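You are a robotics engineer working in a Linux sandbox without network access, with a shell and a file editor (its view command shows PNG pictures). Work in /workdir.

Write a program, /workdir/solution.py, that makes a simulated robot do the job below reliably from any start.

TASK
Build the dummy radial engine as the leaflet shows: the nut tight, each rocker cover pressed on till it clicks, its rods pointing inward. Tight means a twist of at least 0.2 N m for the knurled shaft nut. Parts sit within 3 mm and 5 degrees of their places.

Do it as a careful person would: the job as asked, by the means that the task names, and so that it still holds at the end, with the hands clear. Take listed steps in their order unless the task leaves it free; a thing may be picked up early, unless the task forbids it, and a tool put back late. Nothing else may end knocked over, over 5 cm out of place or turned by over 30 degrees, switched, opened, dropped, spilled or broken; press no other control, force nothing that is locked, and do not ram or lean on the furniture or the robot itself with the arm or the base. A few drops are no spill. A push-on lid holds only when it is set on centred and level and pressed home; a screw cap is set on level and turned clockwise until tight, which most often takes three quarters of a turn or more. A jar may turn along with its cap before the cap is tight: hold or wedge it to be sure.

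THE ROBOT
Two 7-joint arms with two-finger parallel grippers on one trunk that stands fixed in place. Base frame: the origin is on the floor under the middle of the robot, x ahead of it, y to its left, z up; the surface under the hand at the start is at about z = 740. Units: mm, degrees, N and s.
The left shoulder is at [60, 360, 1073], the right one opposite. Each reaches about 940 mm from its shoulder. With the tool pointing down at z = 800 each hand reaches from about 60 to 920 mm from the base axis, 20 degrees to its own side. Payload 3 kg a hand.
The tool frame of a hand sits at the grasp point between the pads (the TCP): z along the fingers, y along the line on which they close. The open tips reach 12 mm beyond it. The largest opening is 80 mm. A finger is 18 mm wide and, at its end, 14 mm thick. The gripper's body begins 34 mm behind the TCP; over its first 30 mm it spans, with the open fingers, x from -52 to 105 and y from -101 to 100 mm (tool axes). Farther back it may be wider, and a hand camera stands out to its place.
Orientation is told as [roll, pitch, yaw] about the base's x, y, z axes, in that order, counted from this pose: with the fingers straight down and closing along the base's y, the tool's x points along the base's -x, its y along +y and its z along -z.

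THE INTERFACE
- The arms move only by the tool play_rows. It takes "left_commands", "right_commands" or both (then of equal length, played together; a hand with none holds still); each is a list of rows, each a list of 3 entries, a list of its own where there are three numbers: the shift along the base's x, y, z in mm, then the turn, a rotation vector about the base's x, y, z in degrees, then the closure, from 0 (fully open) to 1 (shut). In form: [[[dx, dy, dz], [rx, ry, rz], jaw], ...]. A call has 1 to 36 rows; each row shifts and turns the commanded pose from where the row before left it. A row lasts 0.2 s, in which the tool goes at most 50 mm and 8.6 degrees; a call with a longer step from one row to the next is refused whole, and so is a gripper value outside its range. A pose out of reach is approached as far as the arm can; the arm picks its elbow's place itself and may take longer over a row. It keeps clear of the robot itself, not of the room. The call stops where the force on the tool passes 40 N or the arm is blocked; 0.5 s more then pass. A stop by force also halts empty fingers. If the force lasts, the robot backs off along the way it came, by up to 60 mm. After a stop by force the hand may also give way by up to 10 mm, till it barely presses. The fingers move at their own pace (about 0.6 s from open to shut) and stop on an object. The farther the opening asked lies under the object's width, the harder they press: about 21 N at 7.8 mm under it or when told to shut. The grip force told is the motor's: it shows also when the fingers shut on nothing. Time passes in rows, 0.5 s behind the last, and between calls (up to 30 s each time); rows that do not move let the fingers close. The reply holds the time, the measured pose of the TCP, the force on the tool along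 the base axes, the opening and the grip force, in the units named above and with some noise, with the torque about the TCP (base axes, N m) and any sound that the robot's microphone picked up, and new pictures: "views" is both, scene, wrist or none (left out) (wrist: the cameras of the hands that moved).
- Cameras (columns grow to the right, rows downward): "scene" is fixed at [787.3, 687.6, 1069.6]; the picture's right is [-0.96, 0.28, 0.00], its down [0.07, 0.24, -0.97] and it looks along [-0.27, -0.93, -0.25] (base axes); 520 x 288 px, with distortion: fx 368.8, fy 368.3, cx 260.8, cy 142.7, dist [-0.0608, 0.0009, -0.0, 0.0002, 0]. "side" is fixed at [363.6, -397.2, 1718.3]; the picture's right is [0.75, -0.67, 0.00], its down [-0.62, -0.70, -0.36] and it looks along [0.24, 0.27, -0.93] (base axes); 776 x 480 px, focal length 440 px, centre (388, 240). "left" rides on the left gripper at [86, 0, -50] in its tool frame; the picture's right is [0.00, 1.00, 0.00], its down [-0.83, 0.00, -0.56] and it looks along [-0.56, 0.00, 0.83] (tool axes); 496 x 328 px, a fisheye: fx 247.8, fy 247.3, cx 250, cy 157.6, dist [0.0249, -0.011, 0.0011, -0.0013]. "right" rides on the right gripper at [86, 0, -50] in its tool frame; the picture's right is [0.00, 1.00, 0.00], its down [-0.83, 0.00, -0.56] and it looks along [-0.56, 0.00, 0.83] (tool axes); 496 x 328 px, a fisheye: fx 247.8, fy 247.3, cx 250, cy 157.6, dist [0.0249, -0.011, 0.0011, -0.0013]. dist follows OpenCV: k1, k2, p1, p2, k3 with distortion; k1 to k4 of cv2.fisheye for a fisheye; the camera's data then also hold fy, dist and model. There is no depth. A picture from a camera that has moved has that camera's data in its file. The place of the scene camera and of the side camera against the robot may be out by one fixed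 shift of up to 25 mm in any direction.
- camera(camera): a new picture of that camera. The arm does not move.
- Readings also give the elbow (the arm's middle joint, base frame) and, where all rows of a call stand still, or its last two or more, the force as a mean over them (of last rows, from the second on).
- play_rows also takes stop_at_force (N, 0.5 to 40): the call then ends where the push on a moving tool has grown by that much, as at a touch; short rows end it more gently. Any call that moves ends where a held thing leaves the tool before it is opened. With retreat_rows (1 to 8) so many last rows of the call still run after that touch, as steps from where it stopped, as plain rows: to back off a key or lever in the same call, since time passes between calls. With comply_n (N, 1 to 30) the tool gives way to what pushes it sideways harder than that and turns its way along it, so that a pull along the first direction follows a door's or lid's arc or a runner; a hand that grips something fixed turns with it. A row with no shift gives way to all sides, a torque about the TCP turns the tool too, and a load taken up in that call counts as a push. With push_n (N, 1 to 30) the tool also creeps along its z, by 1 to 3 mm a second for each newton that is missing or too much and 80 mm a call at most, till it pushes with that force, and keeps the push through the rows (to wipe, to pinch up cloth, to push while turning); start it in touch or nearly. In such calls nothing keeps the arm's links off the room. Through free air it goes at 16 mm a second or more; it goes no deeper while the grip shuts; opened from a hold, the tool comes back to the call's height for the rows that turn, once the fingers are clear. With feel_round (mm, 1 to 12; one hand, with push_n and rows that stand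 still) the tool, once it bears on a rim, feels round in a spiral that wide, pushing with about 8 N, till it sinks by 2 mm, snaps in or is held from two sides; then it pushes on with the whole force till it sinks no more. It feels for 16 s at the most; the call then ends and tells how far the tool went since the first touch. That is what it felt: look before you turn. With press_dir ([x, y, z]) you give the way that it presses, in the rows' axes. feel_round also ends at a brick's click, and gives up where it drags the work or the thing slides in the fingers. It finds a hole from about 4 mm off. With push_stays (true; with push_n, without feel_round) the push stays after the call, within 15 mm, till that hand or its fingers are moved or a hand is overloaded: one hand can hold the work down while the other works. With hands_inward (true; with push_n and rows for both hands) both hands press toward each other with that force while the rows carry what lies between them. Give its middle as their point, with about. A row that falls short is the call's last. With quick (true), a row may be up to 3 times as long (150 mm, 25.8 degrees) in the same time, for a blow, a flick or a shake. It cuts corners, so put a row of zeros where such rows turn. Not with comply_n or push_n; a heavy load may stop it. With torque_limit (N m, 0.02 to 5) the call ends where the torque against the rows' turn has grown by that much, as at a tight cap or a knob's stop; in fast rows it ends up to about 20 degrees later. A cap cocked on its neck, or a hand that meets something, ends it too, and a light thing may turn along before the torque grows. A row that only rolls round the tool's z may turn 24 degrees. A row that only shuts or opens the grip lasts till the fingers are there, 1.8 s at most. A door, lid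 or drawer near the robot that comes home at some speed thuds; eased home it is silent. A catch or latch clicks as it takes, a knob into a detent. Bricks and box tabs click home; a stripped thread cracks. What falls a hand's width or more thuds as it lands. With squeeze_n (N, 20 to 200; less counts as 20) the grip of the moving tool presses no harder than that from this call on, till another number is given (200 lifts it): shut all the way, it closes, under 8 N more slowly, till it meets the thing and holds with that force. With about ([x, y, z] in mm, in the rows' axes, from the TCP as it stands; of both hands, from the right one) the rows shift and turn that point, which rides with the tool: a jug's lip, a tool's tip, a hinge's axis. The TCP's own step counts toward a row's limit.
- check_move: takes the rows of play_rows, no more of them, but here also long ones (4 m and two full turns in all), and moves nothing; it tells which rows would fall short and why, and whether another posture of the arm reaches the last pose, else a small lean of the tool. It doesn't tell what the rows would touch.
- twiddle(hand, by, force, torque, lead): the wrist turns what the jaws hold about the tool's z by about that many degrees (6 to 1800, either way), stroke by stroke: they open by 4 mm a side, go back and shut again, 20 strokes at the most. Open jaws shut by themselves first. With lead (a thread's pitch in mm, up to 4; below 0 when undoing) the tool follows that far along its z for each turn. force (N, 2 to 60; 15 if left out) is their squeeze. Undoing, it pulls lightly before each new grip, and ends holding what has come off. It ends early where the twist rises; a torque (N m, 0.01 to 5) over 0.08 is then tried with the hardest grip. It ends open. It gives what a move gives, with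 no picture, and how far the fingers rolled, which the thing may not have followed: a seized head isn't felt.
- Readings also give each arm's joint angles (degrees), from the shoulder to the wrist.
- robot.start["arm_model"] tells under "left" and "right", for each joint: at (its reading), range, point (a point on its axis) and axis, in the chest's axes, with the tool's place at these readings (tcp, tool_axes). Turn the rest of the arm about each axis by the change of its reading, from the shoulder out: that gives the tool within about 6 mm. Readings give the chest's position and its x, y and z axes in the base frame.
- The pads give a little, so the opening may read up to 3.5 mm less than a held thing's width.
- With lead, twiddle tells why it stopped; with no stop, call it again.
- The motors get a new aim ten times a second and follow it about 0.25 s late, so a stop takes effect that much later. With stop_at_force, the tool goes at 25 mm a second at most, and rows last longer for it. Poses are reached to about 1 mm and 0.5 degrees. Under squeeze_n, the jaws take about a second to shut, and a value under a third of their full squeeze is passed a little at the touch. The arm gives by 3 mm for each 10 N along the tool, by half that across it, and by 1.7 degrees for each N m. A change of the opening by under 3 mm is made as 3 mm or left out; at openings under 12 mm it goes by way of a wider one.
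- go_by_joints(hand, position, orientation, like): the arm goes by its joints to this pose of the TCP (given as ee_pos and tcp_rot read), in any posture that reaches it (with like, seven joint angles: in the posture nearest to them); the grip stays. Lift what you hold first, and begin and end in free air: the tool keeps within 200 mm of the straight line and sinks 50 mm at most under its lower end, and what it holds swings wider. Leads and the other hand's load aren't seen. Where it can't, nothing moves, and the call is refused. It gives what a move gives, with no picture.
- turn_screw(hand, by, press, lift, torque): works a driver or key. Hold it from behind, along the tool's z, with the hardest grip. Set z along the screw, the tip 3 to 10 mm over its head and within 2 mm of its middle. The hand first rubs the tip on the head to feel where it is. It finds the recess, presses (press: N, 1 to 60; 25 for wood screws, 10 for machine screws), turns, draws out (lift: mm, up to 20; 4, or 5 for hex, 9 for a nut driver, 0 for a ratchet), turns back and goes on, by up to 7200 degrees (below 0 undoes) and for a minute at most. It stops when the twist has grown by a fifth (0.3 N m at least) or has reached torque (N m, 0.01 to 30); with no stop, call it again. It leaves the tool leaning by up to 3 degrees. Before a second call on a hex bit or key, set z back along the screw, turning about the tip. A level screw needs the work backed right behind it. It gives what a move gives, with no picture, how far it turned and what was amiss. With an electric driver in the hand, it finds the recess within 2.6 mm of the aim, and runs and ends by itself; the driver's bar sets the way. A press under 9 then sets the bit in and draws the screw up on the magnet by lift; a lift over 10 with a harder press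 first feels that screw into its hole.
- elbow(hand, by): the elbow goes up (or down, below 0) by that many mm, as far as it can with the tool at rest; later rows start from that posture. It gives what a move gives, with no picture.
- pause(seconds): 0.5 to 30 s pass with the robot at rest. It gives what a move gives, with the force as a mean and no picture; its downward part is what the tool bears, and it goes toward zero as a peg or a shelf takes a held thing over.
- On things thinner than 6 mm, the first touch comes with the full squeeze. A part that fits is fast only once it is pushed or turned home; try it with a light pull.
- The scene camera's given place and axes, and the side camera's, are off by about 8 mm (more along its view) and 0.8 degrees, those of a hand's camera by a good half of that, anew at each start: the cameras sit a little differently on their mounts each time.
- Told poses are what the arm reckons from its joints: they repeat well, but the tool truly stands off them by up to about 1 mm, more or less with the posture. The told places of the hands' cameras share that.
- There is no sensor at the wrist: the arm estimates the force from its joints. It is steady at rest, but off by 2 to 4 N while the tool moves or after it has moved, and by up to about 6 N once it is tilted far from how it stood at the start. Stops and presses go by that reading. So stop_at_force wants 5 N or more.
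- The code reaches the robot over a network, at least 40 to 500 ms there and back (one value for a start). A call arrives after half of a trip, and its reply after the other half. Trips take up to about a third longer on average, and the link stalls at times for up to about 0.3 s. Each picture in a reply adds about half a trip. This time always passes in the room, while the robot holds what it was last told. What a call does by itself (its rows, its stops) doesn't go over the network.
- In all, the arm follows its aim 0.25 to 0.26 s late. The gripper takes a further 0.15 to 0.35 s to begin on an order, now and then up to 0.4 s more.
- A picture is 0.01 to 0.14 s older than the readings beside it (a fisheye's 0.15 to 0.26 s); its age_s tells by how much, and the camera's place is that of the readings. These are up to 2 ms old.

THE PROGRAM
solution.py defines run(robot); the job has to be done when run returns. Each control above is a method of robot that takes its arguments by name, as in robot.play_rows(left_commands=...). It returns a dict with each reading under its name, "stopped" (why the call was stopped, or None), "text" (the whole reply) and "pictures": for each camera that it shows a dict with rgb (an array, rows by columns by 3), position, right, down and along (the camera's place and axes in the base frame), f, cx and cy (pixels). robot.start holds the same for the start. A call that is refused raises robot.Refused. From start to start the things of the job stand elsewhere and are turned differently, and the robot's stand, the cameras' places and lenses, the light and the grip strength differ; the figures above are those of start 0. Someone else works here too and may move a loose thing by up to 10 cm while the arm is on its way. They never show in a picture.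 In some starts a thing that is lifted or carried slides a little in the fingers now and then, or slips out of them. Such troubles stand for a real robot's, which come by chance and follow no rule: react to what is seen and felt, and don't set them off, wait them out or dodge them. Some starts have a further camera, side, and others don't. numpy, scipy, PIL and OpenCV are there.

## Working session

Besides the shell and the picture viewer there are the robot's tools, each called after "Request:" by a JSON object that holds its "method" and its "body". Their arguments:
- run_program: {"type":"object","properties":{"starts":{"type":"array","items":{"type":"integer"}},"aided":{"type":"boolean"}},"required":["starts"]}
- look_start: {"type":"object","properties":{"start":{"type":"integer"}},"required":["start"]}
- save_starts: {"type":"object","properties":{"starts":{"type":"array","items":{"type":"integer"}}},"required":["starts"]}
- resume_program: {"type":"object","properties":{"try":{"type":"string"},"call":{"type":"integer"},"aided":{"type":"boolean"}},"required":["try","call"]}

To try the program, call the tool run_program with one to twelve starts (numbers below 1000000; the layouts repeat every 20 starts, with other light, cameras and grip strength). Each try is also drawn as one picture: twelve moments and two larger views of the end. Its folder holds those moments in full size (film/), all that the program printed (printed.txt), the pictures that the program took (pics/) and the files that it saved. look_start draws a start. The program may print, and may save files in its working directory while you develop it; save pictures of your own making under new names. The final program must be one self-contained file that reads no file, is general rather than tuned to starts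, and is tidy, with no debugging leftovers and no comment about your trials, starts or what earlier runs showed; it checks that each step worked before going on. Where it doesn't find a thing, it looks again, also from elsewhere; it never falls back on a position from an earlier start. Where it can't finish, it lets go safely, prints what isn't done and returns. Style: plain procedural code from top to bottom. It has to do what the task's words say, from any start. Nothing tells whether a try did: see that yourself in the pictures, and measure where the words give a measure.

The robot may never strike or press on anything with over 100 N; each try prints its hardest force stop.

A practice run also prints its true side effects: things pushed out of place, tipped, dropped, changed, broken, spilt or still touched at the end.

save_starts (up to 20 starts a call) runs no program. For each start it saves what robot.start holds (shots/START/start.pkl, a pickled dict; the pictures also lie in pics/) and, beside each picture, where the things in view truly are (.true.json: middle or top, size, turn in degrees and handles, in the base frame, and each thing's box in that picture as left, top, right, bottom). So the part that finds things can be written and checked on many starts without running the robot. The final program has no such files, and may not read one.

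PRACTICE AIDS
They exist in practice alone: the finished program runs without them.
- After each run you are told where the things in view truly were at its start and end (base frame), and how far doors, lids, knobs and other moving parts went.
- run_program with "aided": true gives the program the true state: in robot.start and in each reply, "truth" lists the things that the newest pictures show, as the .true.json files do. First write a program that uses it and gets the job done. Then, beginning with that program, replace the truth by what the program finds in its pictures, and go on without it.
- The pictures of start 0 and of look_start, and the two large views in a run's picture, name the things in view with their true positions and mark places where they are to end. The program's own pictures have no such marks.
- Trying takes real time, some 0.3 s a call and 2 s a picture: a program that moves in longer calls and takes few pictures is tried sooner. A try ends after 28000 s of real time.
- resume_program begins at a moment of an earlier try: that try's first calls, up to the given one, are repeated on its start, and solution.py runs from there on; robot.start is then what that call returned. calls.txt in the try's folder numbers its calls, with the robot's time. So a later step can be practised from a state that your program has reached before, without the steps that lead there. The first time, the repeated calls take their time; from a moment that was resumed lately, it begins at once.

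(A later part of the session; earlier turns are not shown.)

```bash
cd /workdir; cat src/b.py src/c.py
```

```text
# Moving an arm

def make_arm(robot, hand):
    joints = robot.start["arm_model"][hand]
    chest = pose(*robot.start["chest position"])
    tool = pose(*joints["tcp"])
    tool[:3, :3] = np.transpose(joints["tool_axes"]) * [-1, 1, -1]
    arm = Record(robot=robot, hand=hand, side=1 if hand == "left" else -1, rest=np.array(joints["at"]),
                 pivots=apply(chest, joints["point"]), axes=np.array(joints["axis"]), rest_tool=chest @ tool,
                 limits=np.transpose(joints["range"]), mount=np.eye(4), jaw=0.0, clicks=0, load=None, parked=False,
                 calibrated=False, strength=0.0)
    take_readings(arm, robot.start)
    arm.aim = arm.tool
    return arm


def take_readings(arm, reply):
    roll, pitch, yaw = reply[arm.hand + "_tcp_rot"]
    arm.tool = pose(*reply[arm.hand + "_ee_pos"], yaw, pitch, roll)
    arm.angles = np.array(reply[arm.hand + "_joint angles"])
    arm.opening, arm.strength = reply[arm.hand + "_opening"], max(arm.strength, reply[arm.hand + "_grasp_force"])
    arm.clicks += "snap" in reply["text"]
    arm.stopped, arm.picture = reply["stopped"], (reply.get("pictures") or {}).get(arm.hand)
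    if arm.stopped:
        arm.aim = arm.tool


def forward(arm, angles):
    """The hand's pose at these joint angles, and a point on each joint's axis with that axis."""
    chain, pivots, axes = np.eye(4), [], []
    for pivot, axis, turn in zip(arm.pivots, arm.axes, angles - arm.rest):
        pivots.append(apply(chain, pivot))
        axes.append(chain[:3, :3] @ axis)
        joint = nudge([0, 0, 0, *axis * turn])
        joint[:3, 3] = pivot - joint[:3, :3] @ pivot
        chain = chain @ joint
    return chain @ arm.rest_tool, np.array(pivots), np.array(axes)


def solve(arm, goal, swing):
    """The joint angles for this pose with the third joint at swing, or None."""
    reach = goal[:2, 3] - arm.pivots[0, :2]
    heading = -arm.side * np.degrees(np.arctan2(reach[1], reach[0]))
    angles = np.array([heading - swing, 20, swing, 125, 0, 35, (heading + arm.side * yaw_of(goal) + 225) % 360 - 225])
    free = [0, 1, 3, 4, 5, 6]
    for _ in range(12):
        tool, pivots, axes = forward(arm, angles)
        error = between(tool, goal)
        if np.abs(error).max() < 0.5:
            return angles
        rates = np.hstack([np.radians(np.cross(axes, tool[:3, 3] - pivots)), axes])[free].T
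        step = np.linalg.lstsq(rates, error, rcond=None)[0]
        angles[free] += step * min(1, 35 / np.abs(step).max())
    return None


def comfortable(job, arm, angles):
    """Whether this posture keeps off the joints' limits, and its elbow and wrist off the wall and the bench."""
    if angles is None or (np.minimum(angles - arm.limits[0], arm.limits[1] - angles) < [10, 10, 10, 5, 10, 10, 10]).any():
        return False
    _, pivots, axes = forward(arm, angles)
    elbow_reach = 111 * abs(axes[3, 1]) + 60 * np.sqrt(1 - min(axes[3, 1] ** 2, 1))
    return angles[3] > 40 and min(pivots[3, 1] - elbow_reach, pivots[5, 1] - 60) > job.wall + 10 and pivots[5, 2] > TABLE + 160


def staging(job, goal):
    """The pose above goal at which the hand may turn any way without meeting anything."""
    x, y, z = goal[:3, 3]
    if z < CRUISE:
        x = min(max(x, 420), job.leaflet_foot - 25)
    return pose(x, max(y, job.wall + 140), max(z, CRUISE)) @ pose(*-goal[:3, 3]) @ goal


def posture(job, arm, goal):
    """Joint angles at the staging pose from which the arm gets to goal, or None."""
    if np.hypot(*(goal[:2, 3] - arm.pivots[0, :2])) > 850:
        return None
    for swing in (0, 25, -25, 50, -50):
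        angles = solve(arm, goal, swing)
        if angles is None:
            return None
        staged = solve(arm, staging(job, goal), swing) if comfortable(job, arm, angles) else None
        if comfortable(job, arm, staged) and abs(staged[6] - angles[6]) < 90:
            return staged
    return None


def rows_through(arm, goals, pace, turn_pace=8.0):
    rows = []
    for goal in goals:
        step = between(arm.aim, goal)
        count = int(max(np.linalg.norm(step[:3]) / pace, np.linalg.norm(step[3:]) / turn_pace)) + 1
        rows += [[(step[:3] / count).tolist(), (step[3:] / count).tolist(), arm.jaw]] * count
        arm.aim = goal
    return rows


def play(arm, rows, views="none", **options):
    take_readings(arm, arm.robot.play_rows(**{arm.hand + "_commands": rows}, views=views, **options))
    if arm.load and arm.opening < arm.load.opening - 8:
        part, arm.load = arm.load.part, None
        raise Mishap(f"the {part.name} slipped out of the fingers")


def still(arm, count):
    return [[[0, 0, 0], [0, 0, 0], arm.jaw]] * count


def move(arm, *goals, pace=35.0, settle=0, **options):
    """Goes through these poses in straight lines at pace mm a row; tells whether it got there without a stop."""
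    arm.parked = False
    play(arm, rows_through(arm, goals, pace) + still(arm, settle), **options)
    return not arm.stopped


def set_opening(arm, opening, **options):
    arm.jaw = 1 - opening / 80
    play(arm, still(arm, 2), **options)


def look(arm, goal):
    """Goes to goal and takes a picture at rest."""
    if not move(arm, goal, settle=3, views="wrist"):
        raise Mishap(f"the {arm.hand} arm was stopped on its way")
    if apart(arm.tool, goal) > 2:
        arm.aim = arm.tool
    return make_view(arm.picture, arm.hand, arm.tool, arm.opening, arm.mount)


def rise(job, arm):
    """Takes the hand straight up and then away from the wall and the leaflet."""
    if arm.aim[2, 3] < CRUISE - 1:
        if not move(arm, at_height(arm.aim, max(CRUISE - 40, arm.aim[2, 3])), staging(job, arm.aim)):
            raise Mishap(f"the {arm.hand} arm was stopped on its way up")


def go_by_joints(arm, goal, angles):
    """Tells whether the arm found a way to this pose and posture."""
    try:
        reply = arm.robot.go_by_joints(hand=arm.hand, position=goal[:3, 3].tolist(), like=angles.tolist(),
                                       orientation=Rotation.from_matrix(goal[:3, :3]).as_euler("xyz", True).tolist())
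    except arm.robot.Refused:
        return False
    arm.aim, arm.parked = goal, False
    take_readings(arm, reply)
    if arm.stopped:
        play(arm, still(arm, 1))
        raise Mishap(f"the {arm.hand} arm was stopped on its way")
    return True


def swing_to(job, arm, goal):
    """Takes the hand by its joints to the staging pose of goal, if need be by way of higher, upright poses."""
    angles, stage = posture(job, arm, goal), staging(job, goal)
    if angles is None:
        raise Mishap(f"the {arm.hand} arm does not reach a place")
    rise(job, arm)
    if not go_by_joints(arm, stage, angles):
        for end, like in ((arm.aim, arm.angles), (stage, angles)):
            go_by_joints(arm, pose(*end[:3, 3] + (0, 0, 50), yaw_of(end)), like)
        if not go_by_joints(arm, stage, angles):
            raise Mishap(f"the {arm.hand} arm found no way")


def park(job, arm):
    if not arm.parked:
        swing_to(job, arm, pose(330, arm.side * 340, TABLE + 400))
        arm.parked = True


def travel(job, arm, goal):
    """Clears the other arm out of the way and brings this one above goal."""
    for other in job.arms:
        if other is not arm:
            park(job, other)
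    swing_to(job, arm, goal)
# Choosing how to take a part

def open_seats(job, part):
    return [seat for seat in part.seats if not any(other is part and apart(seat, at) < 10 for other, at in job.mounted)]


def next_part(job):
    return next((part for part in KIT if open_seats(job, part)), None)


def set_mounted(job, mounted):
    job.mounted, job.engine = mounted, joined([(PLATE, np.eye(4))] + mounted)


def on_engine(job, item):
    return np.hypot(*(centre_of(item) - job.plate[:3, 3])[:2]) < 105


def obstacles(job, besides=None):
    """Points on everything that stands on the bench."""
    return np.vstack([job.fixtures, apply(job.plate, job.engine.cloud)]
                     + [apply(item.place, item.part.cloud) for item in job.loose if item is not besides])


def clearance(job, points, tool, opening):
    """The least gap between the hand and these points, the wall and the table."""
    boxes = hand_boxes(opening)
    near = apply(inv(tool), points[np.abs(points - apply(tool, (0, 0, 100)))[:, :2].max(1) < 180])[:, None]
    gaps = np.linalg.norm(np.maximum(np.maximum(boxes[:, ::2] - near, near - boxes[:, 1::2]), 0), axis=-1)
    corners = apply(tool, np.array([box(*bounds) for bounds in boxes]))
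    return min(gaps.min(initial=50), corners[..., 1].min() - job.wall, corners[2:, :, 2].min() - TABLE)


def effort(job, arm, points, tool, way, least_room=3.5):
    """How awkward it is for this arm to stand at tool with its fingers open; infinite where it can't."""
    room = clearance(job, points, tool, way.opening)
    if room < least_room or posture(job, arm, tool) is None:
        return np.inf
    return way.cost + max(12 - room, 0) + np.hypot(*(tool[:2, 3] - arm.pivots[0, :2])) / 150


def turned(part, place):
    """The poses that mean the same for this part."""
    return [place] if part.keyed else [place @ pose(yaw=yaw) for yaw in range(0, 360, 15)]


def release_pose(part, tool):
    """Over the shaft the palm stays above it, and the part slides the rest of the way by itself."""
    return tool if part.keyed else at_height(tool, max(tool[2, 3], TABLE + SHAFT_TOP + 4 - PALM))


def cheapest(options):
    """The first entry of the (cost, ...) tuples with the least finite cost, or None."""
    return min((option for option in options if option[0] < np.inf), key=lambda option: option[0], default=None)


def ways_to_seat(job, part, seat):
    """(cost, arm, hold, the part's pose on the plate) for each way to bring a part to this seat."""
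    points = obstacles(job)
    ways = [cheapest((effort(job, arm, points, release_pose(part, job.plate @ at @ way.grasp), way, 1.5), arm, way, at)
                     for at in turned(part, seat)) for arm in job.arms for way in part.holds]
    return [way for way in ways if way]


def way_to_take(job, arm, item, way):
    """(cost, the item's pose as the hand takes it), or None."""
    points = obstacles(job, item)
    return cheapest((effort(job, arm, points, place @ way.grasp, way), place) for place in turned(item.part, item.place))


def plan_mounting(job, part, items):
    """The best way to bring one of these items straight to an open seat, the most awkward seat first; or None."""
    items, takes = [item for item in items if item.part is part and tilt_of(item.place) < 8], {}
    seats = [ways_to_seat(job, part, seat) for seat in open_seats(job, part)]
    for ways in sorted(seats, key=lambda ways: -min([99] + [way[0] for way in ways])):
        plans = []
        for cost, arm, way, at in ways:
            for item in items:
                if (arm, item, way) not in takes:
                    takes[arm, item, way] = way_to_take(job, arm, item, way)
                take = takes[arm, item, way]
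                if take:
                    plans.append((cost + take[0] + 2 * arm.parked + 5 * item.failures,
                                  Record(arm=arm, item=item, way=way, start=take[1], seat=at)))
        if plans:
            return cheapest(plans)[1]
    return None


def releases(part, held):
    """(cost, the hand's pose over the table) for each lean at which it may let go, the best for standing the part up first."""
    corners, options = np.array([box(*bounds) for bounds in hand_boxes(80)]), []
    for pitch in range(-70, 56, 2):
        tool = pose(pitch=pitch)
        hand, load = apply(tool, corners)[..., 2], apply(tool @ held, part.cloud)[:, 2].min()
        height, tilt = max(0.5 - load, 1.5 - hand.min(), 6 - hand[2:].min()), tilt_of(tool @ held)
        options.append((max(tilt - 20, 0) + 0.2 * tilt + 0.4 * (height + load), raised(tool, TABLE + height)))
    return sorted(options, key=lambda option: option[0])


def other_holds(job, item):
    """The ways to take this item as it lies, with the fingers closing level."""
    part, fallen = item.part, tilt_of(item.place) > 20
    own = apply(item.place, part.cloud)
    for frame, width in part.pinches:
        line = item.place @ frame
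        if abs(line[2, 1]) > 0.5:
            continue
        level = pose(*line[:2, 3], max(line[2, 3] - 8, TABLE + 2), np.degrees(np.arctan2(-line[0, 1], line[1, 1])))
        askew = 30 * abs(line[2, 1]) + part.keyed * abs((yaw_of(frame) + 45) % 90 - 45) / 2 + max(width - 60, 0)
        for yaw in (0, 180):
            for pitch, back in ((0, 0), (-10, 0), (-20, 0), (-20, 3), (-20, 6), (20, 0), (40, 0)):
                way = hold(0, 0, width, yaw, pitch, back, askew)
                if clearance(job, own, level @ way.grasp, way.opening) > 1:
                    way.grasp = inv(item.place) @ level @ way.grasp
                    way.cost += releases(part, inv(way.grasp))[0][0] if fallen else 0
                    yield way


def plan_fetching(job, items):
    """The best way to take one of these items in any hold, so as to lay it down better; or None."""
    plans = []
    for item in items:
        points = obstacles(job, item)
        plans += [(effort(job, arm, points, item.place @ way.grasp, way, 2) + 5 * item.failures,
                   Record(arm=arm, item=item, way=way, start=item.place))
                  for way in other_holds(job, item) for arm in job.arms]
    best = cheapest(plans)


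def free_place(job, arm):
    """The hand's pose for laying its load down on the mat, best so that the part can then go to an open seat."""
    load, points = arm.load, obstacles(job)
    onward = [option for seat in open_seats(job, load.part) for option in ways_to_seat(job, load.part, seat)]
    spots = np.stack(np.meshgrid(*(np.arange(low + 50, high - 49, 25) for low, high in job.mat.T)), -1).reshape(-1, 2)
    spots = spots[spots[:, 1] > job.wall + 150]
    room = np.array([np.linalg.norm(points[:, :2] - spot, axis=1).min() for spot in spots])
    spots = spots[np.argsort(0.1 * np.linalg.norm(spots - (480, 0), axis=1) - np.minimum(room, 110))][:25]
    for _, release in releases(load.part, load.held)[::5]:
        fallback = None
        for spot in spots:
            near = points[np.linalg.norm(points[:, :2] - spot, axis=1) < 70, :2]
            for yaw in range(0, 360, 45):
                tool = pose(*spot, 0, yaw) @ release
                item = Record(part=load.part, place=tool @ load.held)
                gap = np.linalg.norm(apply(item.place, load.part.cloud[::5])[:, None, :2] - near, axis=-1).min(initial=99)
                if gap > 12 and effort(job, arm, points, tool, load.way) < np.inf:
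                    if tilt_of(item.place) > 8 or any(way_to_take(job, taker, item, way) for _, taker, way, _ in onward):
                        return tool
                    fallback = tool if fallback is None else fallback
        if fallback is not None:
            return fallback
    raise RuntimeError(f"there is no room to lay the {load.part.name} down")
```

```bash
cd /workdir; cat src/d.py src/e.py src/f.py
```

```text
# Looking the bench over

def look_past_load(job, arm, goal):
    travel(job, arm, goal)
    arm.jaw = 1.0 if arm.load else 0.0
    view = look(arm, goal)
    if arm.load:
        blank_out(view, apply(view.tool @ arm.load.held, arm.load.part.cloud))
    return view


def look_from_first(job, arm, goals):
    """A list with the picture from the first of these poses that the arm can take up, if there is one."""
    points = obstacles(job) if job.plate is not None else np.zeros((0, 3))
    for goal in goals:
        if clearance(job, points, goal, 80) > 15 and posture(job, arm, goal) is not None:
            return [look_past_load(job, arm, goal)]
    return []


def survey_views(job):
    """Pictures of the whole mat and its surroundings, from other places each time; the arm with a load goes last."""
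    views, middle = [], job.mat[:, 1].mean()
    shift = pose(*[(0, 0, 0), (30, 40, 0), (-30, -30, 30), (0, 60, 60)][job.surveys % 4])
    job.surveys += 1
    for arm in sorted(job.arms, key=lambda arm: arm.load is not None):
        inner, outer = (middle + 130, middle + 310) if arm.side > 0 else (middle - 90, max(middle - 250, job.wall + 160))
        for ahead, y, pitch in ((60, outer, 20), (260, outer, 8), (260, inner, 8), (60, inner, 20)):
            wish = shift @ pose(job.mat[0, 0] + ahead, y, TABLE + 260, pitch=pitch) @ pose(86, 0, -50)
            views += look_from_first(job, arm, [pose(-back) @ wish for back in range(0, 200, 20)])
    return views


def engine_views(job, arm, lift=0.0):
    """Yields close pictures of the engine from several sides."""
    centre = job.plate[:3, 3]
    toward = (arm.pivots[0] - centre) * [1, 1, 0]
    for yaw, height, x, y in ((0, 165, -10, 70), (0, 125, 20, -70), (90, 155, 10, 60), (90, 125, 30, -50),
                              (180, 125, 20, -60), (180, 165, -10, 60)):
        wish = pose(*centre + (0, 0, height + lift), -arm.side * yaw) @ pose(x, y)
        yield from look_from_first(job, arm, [pose(*toward / np.linalg.norm(toward) * back) @ wish for back in range(0, 120, 20)])


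def read_room(job):
    """Finds the mat and what the hands must keep clear of. Returns the pictures that it took."""
    views = [look_past_load(job, arm, pose(430, arm.side * 250, TABLE + 280, pitch=15)) for arm in job.arms]
    job.mat = find_mat(overhead(views))
    job.wall = find_wall(overhead(views), job.mat)
    near = survey_views(job)
    top = overhead(views + near)
    job.mat = find_mat(top)
    job.wall, job.leaflet, job.clutter = find_wall(top, job.mat), find_leaflet(top, job.mat), find_clutter(top, job.mat)
    job.fixtures, job.leaflet_foot = np.vstack([job.leaflet, job.clutter]), job.leaflet[:, 0].min(initial=1000)
    return near


def locate_engine(job, views):
    job.plate, quality = find_engine(views, job.mat, job.engine)
    if quality < 0.5:
        raise Mishap("the engine is not in sight")


def locate_parts(job, views):
    for view in views:
        view.camera = view.told @ job.arms[HANDS.index(view.hand)].mount
    carried = [arm.load.part for arm in job.arms if arm.load]
    wanted = [part for part in KIT for _ in open_seats(job, part)[carried.count(part):]]
    job.loose = find_parts(views, wanted, job.plate, next_part(job) if job.surveys > 1 else None)
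    clutter = job.clutter
    for item in job.loose:
        clutter = clutter[np.linalg.norm(clutter[:, :2] - centre_of(item)[:2], axis=1) > 60]
    job.fixtures = np.vstack([job.leaflet, clutter])


def fit_mount(views, plate):
    """How the camera truly sits, from views of the bare plate; with the plate's pose and the misfit in pixels."""
    matches = []
    for view in views:
        points, normal, weight, _ = seen_edges(view, PLATE, view.plate)
        uv = project(view, apply(view.plate, points))
        offset, strength = edge_offsets(view, uv, normal, 1.5)
        matches.append((view, points, normal, (uv * normal).sum(1) + offset, np.sqrt(weight * strength / 4)))

    def misfit(x):
        errors = [x / [10, 10, 10, 1, 1, 1, 50, 50, 50]]
        for view, points, normal, measured, trust in matches:
            view.camera = view.told @ nudge(x[:6])
            uv = project(view, apply(plate @ pose(x[6], x[7], 0, x[8]), points))
            errors.append(trust * ((uv * normal).sum(1) - measured))
        return np.concatenate(errors)

    result = least_squares(misfit, np.zeros(9), loss="soft_l1", f_scale=0.3)
    x = result.x
    return nudge(x[:6]), plate @ pose(x[6], x[7], 0, x[8]), np.abs(result.fun[9:]).sum() / sum(m[4].sum() for m in matches)


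def calibrate(job, arm):
    """Measures the hand camera's place by looking at the bare plate from several sides."""
    views = []
    for view in engine_views(job, arm):
        view.plate, quality = fit(view, PLATE, job.plate, (20, 20, 8, 0, 0, 3), (5, 5, 5, 1, 1, 2))
        if quality < 0.55:
            raise Mishap("the plate is not where it was")
        views.append(view)
    if len(views) < 4:
        raise RuntimeError(f"the {arm.hand} arm cannot look at the plate from all sides")
    mount, plate, misfit = fit_mount(views, job.plate)
    if misfit > 0.8:
        raise Mishap("the views of the plate do not agree")
    arm.mount, job.plate, arm.calibrated = mount, plate, True


def see_engine(job, view):
    """The engine's pose as this view shows it."""
    plate, quality = fit(view, job.engine, job.plate, (7, 7, 0, 0, 0, 12), (3, 3, 1, 0.15, 0.15, 4))
    if quality < 0.5:
        raise Mishap("the engine is not where it was")
    job.plate = pose(*plate[:2, 3], TABLE, yaw_of(plate))
    return plate


def see_seat(job, view, part, seat):
    """Where this seat is; a cover's seat goes by the head of its cylinder."""
    place = at_height(see_engine(job, view) @ seat, TABLE + seat[2, 3])
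    if part is COVER:
        head = pose(z=COVER.seats[0][2, 3] - DECK)
        cylinder, quality = fit(view, CYLINDER, place @ inv(head), (1.5, 1.5, 0, 0, 0, 1.5), (1, 1, 0, 0, 0, 1))
        place = cylinder @ head if quality > CYLINDER.sure else place
    return pose(*place[:3, 3], yaw_of(place))


def see_seated(view, part, place):
    """What lies at this seat: the fit's quality, whether the part is home, and its pose."""
    home, quality = fit(view, part, place, (1.5, 1.5, 0, 0, 0, 1.5), (1, 1, 0.5, 0.3, 0.3, 1))
    span = (4, 4, 4, 0, 8, 6) if part.keyed else (2, 2, 8, 0, 0, 0)
    astray, better = fit(view, part, raised(place, span[2]), span, (3, 3, 4, 4, 4, 4))
    error = between(place, astray)
    if better > quality + 0.08 and (np.linalg.norm(error[:3]) > (5 if part is COVER else 3) or np.linalg.norm(error[3:]) > 6):
        return better, False, astray
    return quality, True, home


def inspect_seats(job, part):
    """Looks which seats of this kind are truly filled, and notes the parts that lie askew on them as loose."""
    arm = job.arms[HANDS.index("right")]
    known = len(part.seats) - len(open_seats(job, part))
    set_mounted(job, [entry for entry in job.mounted if entry[0] is not part])
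    job.loose = [item for item in job.loose if not on_engine(job, item)]
    views, filled = list(engine_views(job, arm, 30)), []
    for view in views:
        view.plate = fit(view, job.engine, job.plate, (7, 7, 0, 0, 0, 6), (3, 3, 1, 0.15, 0.15, 4))[0]
    for seat in part.seats:
        near = sorted(views, key=lambda view: apart(view.camera, view.plate @ seat) / (seen_edges(view, part, view.plate @ seat)[3] + 0.01) ** 2)
        quality, home, place = max((see_seated(view, part, view.plate @ seat) for view in near[:3]), key=lambda seen: seen[0])
        if quality > part.sure and home:
            filled.append((part, seat))
        elif quality > part.sure:
            job.loose.append(Record(part=part, place=place, failures=0))
    set_mounted(job, job.mounted + filled)
    job.unpressed = part is COVER and (job.unpressed or len(filled) > known)
    return views
# Handling the parts

def pick(job, plan):
    """Takes the part up. Returns False, with its new place noted, where it no longer lies as planned."""
    arm, item, way, part = plan.arm, plan.item, plan.way, plan.item.part
    travel(job, arm, plan.start @ way.grasp)
    arm.jaw = 1 - way.opening / 80
    place, quality = fit_lying(look(arm, raised(plan.start @ way.grasp, 75)), part, plan.start, (10, 10, 0, 0, 0, 180))
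    if quality < part.sure:
        raise Mishap(f"a {part.name} is not where it was")
    item.place, goal = place, place @ way.grasp
    item.failures += 1
    if abs(between(plan.start, place)[5]) > 8 or clearance(job, obstacles(job, item), goal, way.opening) < 1:
        return False
    if not (move(arm, raised(goal, 45)) and move(arm, goal, stop_at_force=10)):
        raise Mishap(f"the hand met something on its way to a {part.name}")
    set_opening(arm, 0)
    if not min(way.width - 4.5, 12 if part is COVER else 99) < arm.opening < way.width + 4:
        set_opening(arm, way.opening)
        raise Mishap(f"the fingers did not close well on a {part.name}")
    job.loose.remove(item)
    arm.load = Record(part=part, way=way, held=inv(way.grasp), opening=arm.opening)
    rise(job, arm)
    return True


def let_go(arm):
    opening, arm.load = arm.load.way.opening, None
    set_opening(arm, opening)


def lay_down(job, arm):
    """Puts the load on a free place of the mat, as nearly upright as its hold allows."""
    part, held, goal = arm.load.part, arm.load.held, free_place(job, arm)
    travel(job, arm, goal)
    move(arm, at_height(goal, CRUISE - 40), raised(goal, 25))
    move(arm, goal, stop_at_force=8)
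    let_go(arm)
    rise(job, arm)
    place = goal @ held
    if tilt_of(place) > 8:
        raise Mishap(f"a {part.name} was tipped toward its foot and has to be seen anew")
    job.loose.append(Record(part=part, place=pose(*place[:2, 3], TABLE, yaw_of(place)), failures=0))


def see_load(arm, view):
    """Measures how the part lies in the fingers, and leaves it out of later fits in the view."""
    load = arm.load
    start = view.tool @ load.held
    axes = [1, 0, 2, 4, 3, 5] if abs(load.held[0, 0]) < 0.7 else range(6)
    place, quality = fit(view, load.part, start, np.take((2.5, 1.5, 1, 0, 0, 0), axes), np.take((1, 1, 0.5, 0.3, 0.5, 0.5), axes))
    slid, better = fit(view, load.part, start, np.take((5, 2, 8, 0, 18, 0), axes), np.take((1.5, 1, 4, 1, 6, 1), axes))
    if better > quality + 0.08 or (apart(start, place) > 2.5 and better > quality - 0.03):
        place, quality = slid, better
    load.held = inv(view.tool) @ place
    if quality < load.part.sure - 0.1:
        raise Mishap(f"the {load.part.name} does not lie well in the fingers")
    blank_out(view, apply(place, load.part.cloud))


def enter(arm, part, goal):
    """Lowers the part onto its pegs, stud, boss or shaft, circling a little if it rests on them."""
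    deep, turns = raised(goal, part.entry - 7), np.radians(np.arange(0, 361, 30))
    move(arm, at_height(goal, arm.aim[2, 3]), raised(goal, min(part.entry + 28, arm.aim[2, 3] - goal[2, 3])), pace=25)
    move(arm, deep, stop_at_force=20)
    if arm.tool[2, 3] - goal[2, 3] > part.entry + 12:
        raise Mishap(f"something is in the way of the {part.name}")
    for radius in (1.2, 2.2, None):
        if arm.tool[2, 3] - goal[2, 3] < (2.2 if part.keyed else part.entry - 2):
            return True
        if radius and arm.tool[2, 3] - goal[2, 3] < part.entry + 2.5:
            move(arm, *[pose(radius * np.cos(a), radius * np.sin(a)) @ deep @ pose(yaw=radius * np.sin(2 * a) * part.keyed)
                        for a in turns], deep)
    return False


def insert(job, arm, seat):
    """Brings the load to its seat and lets go of it there. Returns the seat's pose, or None if it won't go on."""
    load, part, clicks = arm.load, arm.load.part, arm.clicks
    travel(job, arm, job.plate @ seat @ inv(load.held))
    hover = at_height(job.plate @ seat, TABLE + SHAFT_TOP + 15) @ inv(load.held)
    for _ in range(3):
        view = look(arm, hover)
        see_load(arm, view)
        place = see_seat(job, view, part, seat)
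        goal = place @ inv(load.held)
        rest = release_pose(part, raised(goal, -1))
        if tilt_of(load.held @ load.way.grasp) > 12 or clearance(job, obstacles(job), release_pose(part, goal), load.way.opening) < 0.5:
            break
        if enter(arm, part, goal):
            if part is COVER and arm.clicks == clicks:
                move(arm, raised(goal, -22 / STIFFNESS), pace=3)
                move(arm, raised(goal, -1))
            elif rest[2, 3] < arm.aim[2, 3] - 1:
                move(arm, rest, stop_at_force=10)
            let_go(arm)
            return place
        hover = raised(goal, part.entry + 25)
    return None


def press_cover(arm, place):
    """Presses the cover with the shut fingertips till it clicks, and tells whether it did."""
    clicks = arm.clicks
    top = pose(*place[:2, 3], TABLE + COVER.seats[0][2, 3] + 24, yaw_of(place) + 90 * round(between(place, arm.aim)[5] / 90))
    arm.jaw = 1.0
    move(arm, at_height(top, arm.aim[2, 3]), settle=3)
    move(arm, raised(top, 10))
    for force in (22, 34):
        if arm.clicks == clicks:
            move(arm, raised(top, -force / STIFFNESS), pace=3)
    move(arm, raised(top, 30))
    return arm.clicks > clicks


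def mount_one(job, part):
    """Takes one step toward one more part of this kind on the engine; whatever lies loose on the engine goes first."""
    items = [item for item in job.loose if on_engine(job, item)] or [item for item in job.loose if item.part is part]
    direct = plan_mounting(job, part, items)
    plan = direct or plan_fetching(job, items)
    if not plan:
        raise Mishap(f"no {part.name} can be taken")
    if not pick(job, plan):
        return
    arm, clicks = plan.arm, plan.arm.clicks
    place = insert(job, arm, plan.seat) if direct else None
    if place is None:
        lay_down(job, arm)
        return
    quality, home, seen = see_seated(look(arm, raised(arm.tool, 45)), part, place)
    if quality < part.sure - 0.1:
        raise Mishap(f"the {part.name} is not on its seat")
    if not home:
        job.loose.append(Record(part=part, place=seen, failures=0))
        return
    set_mounted(job, job.mounted + [(part, plan.seat)])
    if part is COVER and arm.clicks == clicks and not press_cover(arm, seen):
        job.unpressed = True


def press_all_covers(job):
    """Goes over every cover once more, since one of them may not have clicked."""
    for seat in COVER.seats:
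        ways = ways_to_seat(job, COVER, seat)
        if not ways:
            raise RuntimeError("a rocker cover is out of reach")
        _, arm, way, _ = cheapest(ways)
        view = look_past_load(job, arm, raised(job.plate @ seat @ way.grasp, 60))
        press_cover(arm, see_seat(job, view, COVER, seat))
    job.unpressed = False


def tighten_nut(job):
    """Runs the nut down and turns on till the fingers skid over its knurl, which shows in their opening."""
    grip, options = TABLE + SHAFT_TOP + 0.5, []
    for arm in job.arms:
        for yaw in range(-180, 180, 10):
            angles = posture(job, arm, pose(*job.plate[:2, 3], grip, yaw))
            if angles is not None:
                options.append((abs(angles[6] - arm.limits[:, 6].mean()) - 5 * arm.strength, arm, yaw))
    if not options:
        raise RuntimeError("the nut is out of reach")
    _, arm, yaw = cheapest(options)
    view = look_past_load(job, arm, pose(*job.plate[:2, 3], grip + 45, yaw))
    middle = pose(*see_seat(job, view, NUT, NUT.seats[0])[:2, 3], grip, yaw)
    if not (move(arm, raised(middle, 25)) and move(arm, middle, stop_at_force=10)):
        raise Mishap("the hand met something on its way to the nut")
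    skids = 0
    for _ in range(18):
        arm.jaw = 0.45
        play(arm, still(arm, 1) + rows_through(arm, [middle, middle @ pose(yaw=110)], 35, 23))
        arm.jaw = 1.0
        play(arm, still(arm, 2) + rows_through(arm, [middle, middle @ pose(yaw=-85)], 35, 23))
        openings = [arm.opening]
        for turn in (-92.5, -100, -107.5):
            move(arm, middle @ pose(yaw=turn))
            openings.append(arm.opening)
        if min(openings) < 22:
            raise Mishap("the nut is not between the fingers")
        skids = skids + 1 if np.ptp(openings) > 0.35 else 0
        if skids == 3:
            break
    set_opening(arm, 80)
    view, down = look(arm, raised(arm.aim, 45)), pose(z=NUT_DOWN)
    set_mounted(job, [(part, down if part is NUT else seat) for part, seat in job.mounted])
    quality, home, _ = see_seated(view, NUT, see_seat(job, view, NUT, down))
    if skids < 3 or not home or quality < NUT.sure - 0.1:
        raise Mishap("the nut has not run down tight")
    job.tight = True
# The job

def look_over(job):
    """Finds the engine and the loose parts anew, and measures the cameras' places if that is still to do."""
    views = read_room(job) if job.mat is None else survey_views(job)
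    locate_engine(job, views)
    for arm in job.arms:
        if not arm.calibrated:
            calibrate(job, arm)
    locate_parts(job, views)
    for arm in job.arms:
        if arm.load:
            lay_down(job, arm)
    part = next_part(job)
    if part is not None and job.surveys > 1:
        lying = sum(item.part is part for item in job.loose)
        if lying < len(part.seats):
            inspect_seats(job, part)


def build(job):
    for part in KIT:
        for _ in range(3 * len(part.seats) + 3):
            if open_seats(job, part):
                mount_one(job, part)
        if open_seats(job, part):
            raise Mishap(f"a {part.name} would not go on")
        if part is NUT and not job.tight:
            tighten_nut(job)
    if job.unpressed:
        press_all_covers(job)


def work(job):
    for _ in range(MOST_SURVEYS):
        try:
            look_over(job)
            build(job)
            return
        except Mishap as mishap:
            print("Looking again:", mishap)
    raise RuntimeError("too much went wrong")


def withdraw(job):
    """Puts down what a hand still holds and takes both hands clear."""
    for arm in sorted(job.arms, key=lambda arm: arm.parked):
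        try:
            if arm.load:
                lay_down(job, arm)
        except (Mishap, RuntimeError) as trouble:
            print("While putting a part down:", trouble)
        try:
            park(job, arm)
        except (Mishap, RuntimeError) as trouble:
            print("While taking a hand clear:", trouble)


def run(robot):
    job = Record(arms=[make_arm(robot, hand) for hand in HANDS], mat=None, plate=None, wall=-1000.0, leaflet_foot=1000.0,
                 loose=[], surveys=0, tight=False, unpressed=False)
    set_mounted(job, [])
    try:
        work(job)
    except (RuntimeError, robot.Refused) as trouble:
        print("Stopping:", trouble)
    withdraw(job)
    undone = [f"{len(open_seats(job, part))} x {part.name} not mounted" for part in KIT if open_seats(job, part)]
    undone += ["the nut is not tight"] * (not job.tight) + ["a rocker cover may not have clicked"] * job.unpressed
    print("Not done: " + "; ".join(undone) if undone else "The engine is built.")
```

```bash
cd /workdir; cat wrap.txt mk.py rp.py off.py t.py
```

```text
_run = run


def run(robot):
    import os, pickle, sys, time, traceback
    np.set_printoptions(linewidth=250, suppress=True, precision=2)
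    offline = type(robot).__name__ == "Taped"
    log = sys.stdout if offline else open("log.txt", "w", buffering=1)
    tape = open(os.devnull if offline else "tape.pkl", "wb")
    old = REPLAY_HERE
    G = globals()
    state = dict(n=0, quiet=0, job=None)

    def say(*a):
        print(*a, file=log)

    class Proxy:
        Refused = robot.Refused
        start = old[0][2] if old else robot.start

        def __getattr__(self, name):
            def call(**kw):
                state["n"] += 1
                n = state["n"]
                try:
                    r = old[n][2] if n < len(old) else getattr(robot, name)(**kw)
                except robot.Refused as x:
                    say("REFUSED", name, kw.get("position"), kw.get("orientation"), x)
                    state["n"] -= 1
                    raise
                pickle.dump((name, kw, r), tape); tape.flush()
                h = kw.get("hand") or ("left" if "left_commands" in kw else "right")
                heard = [l for l in r["text"].split("\n") if l.startswith("heard")]
                say(f"#{n} {r['clock']} {h[0]}{'J' if name[0] == 'g' else len(kw.get(h + '_commands', []))}", r[h + "_ee_pos"], r[h + "_tcp_rot"], "op", r[h + "_opening"],
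                    r[h + "_grasp_force"], "F", r[h + "_force"], "T", r[h + "_wrist_torque"][2], "PIC" if r.get("pictures") else "", "STOP " + r["stopped"] if r["stopped"] else "", *heard,
                    *([np.round(r[h + "_joint angles"]).astype(int).tolist()] if name[0] == "g" else []))
                return r
            return call
    pickle.dump(("start", {}, Proxy.start), tape)

    def patch(name, after, quiet=0):
        f = G[name]
        def g(*a, **k):
            state["quiet"] += quiet
            try:
                r = f(*a, **k)
            finally:
                state["quiet"] -= quiet
            after(r, *a, **k)
            return r
        G[name] = g

    def on_fit(r, view, part, place, span, slack=None):
        if not state["quiet"]:
            say("   fit", getattr(part, "name", "engine"), "q %.2f" % r[1], between(np.eye(4), inv(place) @ r[0]), "at", r[0][:3, 3], "%.1f" % yaw_of(r[0]))
            if offline:
                robot.fits.append((state["n"], view, part, r[0], r[1], view.free.copy()))
    patch("fit", on_fit)
    patch("fit_lying", on_fit, 1)
    patch("see_seated", lambda r, view, part, place: say("   SEATED", part.name, "%.2f" % r[0], r[1], between(np.eye(4), inv(place) @ r[2])))
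    patch("find_parts", lambda r, *a: say("PARTS", [(i.part.name[:3], *i.place[:2, 3].round().astype(int).tolist(), round(yaw_of(i.place)), round(float(i.quality), 2), *([round(tilt_of(i.place))] if tilt_of(i.place) > 1 else [])) for i in r]), 1)
    patch("find_engine", lambda r, *a: say("ENGINE", r[0][:2, 3], round(yaw_of(r[0])), r[1]), 1)
    patch("fit_mount", lambda r, *a: say("MOUNT", between(np.eye(4), r[0]), r[1][:2, 3], round(yaw_of(r[1]), 1), "misfit %.2f" % r[2]))
    patch("read_room", lambda r, job: say("ROOM", job.mat.ravel(), job.wall, job.leaflet_foot, np.ptp(job.leaflet[job.leaflet[:, 2] == TABLE, 1]) if len(job.leaflet) else None, len(job.clutter)))
    def on_plan(r, job, part, *a):
        if r:
            say("PLAN", r.item.part.name, r.arm.hand, "hold", r.item.part.holds.index(r.way) if hasattr(r, "seat") else Rotation.from_matrix((r.start @ r.way.grasp)[:3, :3]).as_euler("xyz", True).round(), "cost %.0f" % r.way.cost, "tilt %.0f" % tilt_of(r.start), "from", r.start[:3, 3], round(yaw_of(r.start)),
                "seat %d" % round(yaw_of(r.seat) / SLOT) if hasattr(r, "seat") else "RELAY")
    patch("plan_mounting", on_plan)
    patch("plan_fetching", on_plan)
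    patch("set_mounted", lambda r, job, m: (state.update(job=job), say("MOUNTED", len(m))))
    patch("enter", lambda r, arm, part, goal: say("ENTER", part.name, r, "height %.1f" % (arm.tool[2, 3] - goal[2, 3]), "err", between(goal, arm.tool)[[0, 1, 5]]))
    def shout(*a):
        say("SAY", *a)
        if not offline:
            sys.stdout.write(f"#{state['n']} " + " ".join(map(str, a)) + "\n")
    G["print"] = lambda *a, **k: __import__("builtins").print(*a, **k) if k else shout(*a)
    t = time.process_time()
    try:
        _run(Proxy())
    except Exception:
        if offline:
            raise
        shout(traceback.format_exc()[-600:])
    say("END cpu %.0f" % (time.process_time() - t))
"""mk.py [run_dir N] : dev solution (optionally replaying a tape up to call N); mk.py final: the plain program."""
import sys,off
src=open('main.py').read()
if sys.argv[1:]==['final']: open('solution.py','w').write(src); sys.exit()
rep='[]'
if len(sys.argv)>2: rep=f'(lambda f: [pickle.load(f) for _ in range({int(sys.argv[2])+1})])(open("/workdir/runs/{sys.argv[1]}/tape.pkl", "rb"))'
open('solution.py','w').write(src+open('wrap.txt').read().replace('REPLAY_HERE',rep))
"""Offline replay of a tape with the current source (or the run's own with own=True)."""
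from off import *
import io,contextlib
class End(BaseException): pass
def tape(run):
    f=open(f'/workdir/runs/{run}/tape.pkl','rb'); T=[]
    while True:
        try: T.append(pickle.load(f))
        except Exception: return T
def replay(run,upto=10**6,own=False):
    T=tape(run)
    class Taped:
        offline=True; Refused=KeyError; start=T[0][2]; fits=[]; n=0
        def __getattr__(s,name):
            def call(**kw):
                s.n+=1
                if s.n>=min(len(T),upto+1) or T[s.n][0]!=name: raise End()
                return T[s.n][2]
            return call
    src=open(f'/workdir/runs/{run}/solution.py').read().split('\n\n\n_run = run')[0]+'\n' if own else open('/workdir/main.py').read()
    G={'__name__':'x'}; exec(src+open('/workdir/wrap.txt').read().replace('REPLAY_HERE','[]'),G); r=Taped(); out=io.StringIO()
    with contextlib.redirect_stdout(out):
        try: G['run'](r)
        except End: pass
    r.log=out.getvalue(); r.G=G
    return r
def fitsheet(r,sel,out='v/m1.png',size=260,cols=6):
    ims=[]
    for n,v,part,pl,q,free in r.fits:
        if sel(n,getattr(part,'name','engine'),q):
            v.free=free; ims.append(draw(v,part,pl,size,text=f"#{n} {getattr(part,'name','engine')[:3]} {q:.2f}"))
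    sheet(ims,out,cols); print(len(ims))
def pics(run,ns,out='v/m1.png',cols=3):
    T=tape(run); ims=[]
    for n in ns:
        for p in T[n][2]['pictures'].values():
            im=(255*(p['rgb'][::-1,::-1,::-1]/255.)**0.8).astype(np.uint8).copy(); cv2.putText(im,str(n),(5,18),0,0.6,(255,255,255),2); ims.append(im)
    sheet(ims,out,cols)
import sys,pickle,glob,time,numpy as np,cv2,importlib.util,os
src=''.join(open(f).read()+'\n\n' for f in sorted(glob.glob('/workdir/src/*.py')))
open('/workdir/main.py','w').write(src.rstrip()+'\n')
import main
from main import *
np.set_printoptions(linewidth=200,suppress=True,precision=2)
def toview(p,mount=np.eye(4)):
    r=p['rpy']; return make_view(p,p['cam'],pose(*p['ee'],r[2],r[1],r[0]),p['opening'],mount)
def survey_set(s):
    P=pickle.load(open(glob.glob(f'/workdir/runs/00[67]_start{s}/pics.pkl')[0],'rb'))
    tr=[p for p in P if p['truth']][-1]['truth']
    return [toview(p) for p in P if p['tag']=='first'],[toview(p) for p in P if p['tag']=='survey'],[p for p in P if p['truth']][0]['truth']
def rgb(view): return np.clip(view.soft-25,0,255)[:,:,::-1].astype(np.uint8)
def draw(view,part,place,size=300,half=None,text=''):
    pts,n,w,_=seen_edges(view,part,place); uv=project(view,apply(place,pts))
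    if len(uv)<2: return np.zeros((size,size,3),np.uint8)
    c=(uv.max(0)+uv.min(0))/2; h=half or (uv.max(0)-uv.min(0)).max()/2+8; s=size/2/h
    M=np.array([[-s,0,size/2+s*c[0]],[0,-s,size/2+s*c[1]]])
    im=cv2.warpAffine((255*(rgb(view)/255.)**0.7).astype(np.uint8),M,(size,size),flags=cv2.INTER_CUBIC)
    off,st=edge_offsets(view,uv,n,1.5)
    for q,o,t in zip(uv@M[:,:2].T+M[:,2],off,st):
        cv2.circle(im,(int(q[0]*8),int(q[1]*8)),6,(0,255,255) if t>0 and abs(o)<.9 else (255,0,255),-1,cv2.LINE_AA,3)
    if text: cv2.putText(im,text,(2,13),0,0.42,(0,0,0),3); cv2.putText(im,text,(2,13),0,0.42,(255,255,255),1)
    return im
def sheet(ims,out,cols=5):
    ims=list(ims)
    while len(ims)%cols: ims.append(np.zeros_like(ims[0]))
    cv2.imwrite(out,np.vstack([np.hstack(ims[i:i+cols]) for i in range(0,len(ims),cols)]))
def topimg(top):
    g=top[...,2]; return np.nan_to_num(np.clip(np.exp(np.dstack([g-top[...,1],g,g+top[...,0]])),0,255)).astype(np.uint8)
def cell(p): return int((p[1]+750)/CELL),int((p[0]-150)/CELL)
from off import *
from multiprocessing import Pool
def one(s):
    cv2.setNumThreads(1)
    F,V,tr=survey_set(s); t=time.time()
    top=overhead(F+V); mat=find_mat(top); L=find_leaflet(top,mat)
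    pl=[x for x in tr if 'backplate' in x['name']][0]['centre']
    K=find_parts(V,[p for p in KIT for _ in range(len(p.seats)+1)],pose(pl[0],pl[1],740))
    out=f'{s} L{len(L)//34*8} t{time.time()-t:.0f}'
    for part,n in zip(KIT,(7,1,1,1,1,7)):
        I=[i for i in K if i.part is part]
        out+=f' {part.name[:3]} '+' '.join('%.2f'%i.quality for i in I[max(0,n-2):n])+'|'+' '.join('%.2f'%i.quality for i in I[n:n+1])+(f'({len(I)})' if len(I)<n else '')
        for x in tr:
            if x['name'].split()[-1]==part.name.split()[-1]:
                T=pose(*x['centre'][:2],740,x['yaw'])@pose({'cyl':24,'roc':18.5}.get(part.name[:3],0))
                if not any(apart(T,i.place)<12 and (not part.keyed or abs(between(T,i.place)[5])<8) for i in I[:n]): out+=f' MISS{x["centre"]}'
    return out
with Pool(2) as p:
    for o in p.imap(one,range(20)): print(o,flush=True)
```

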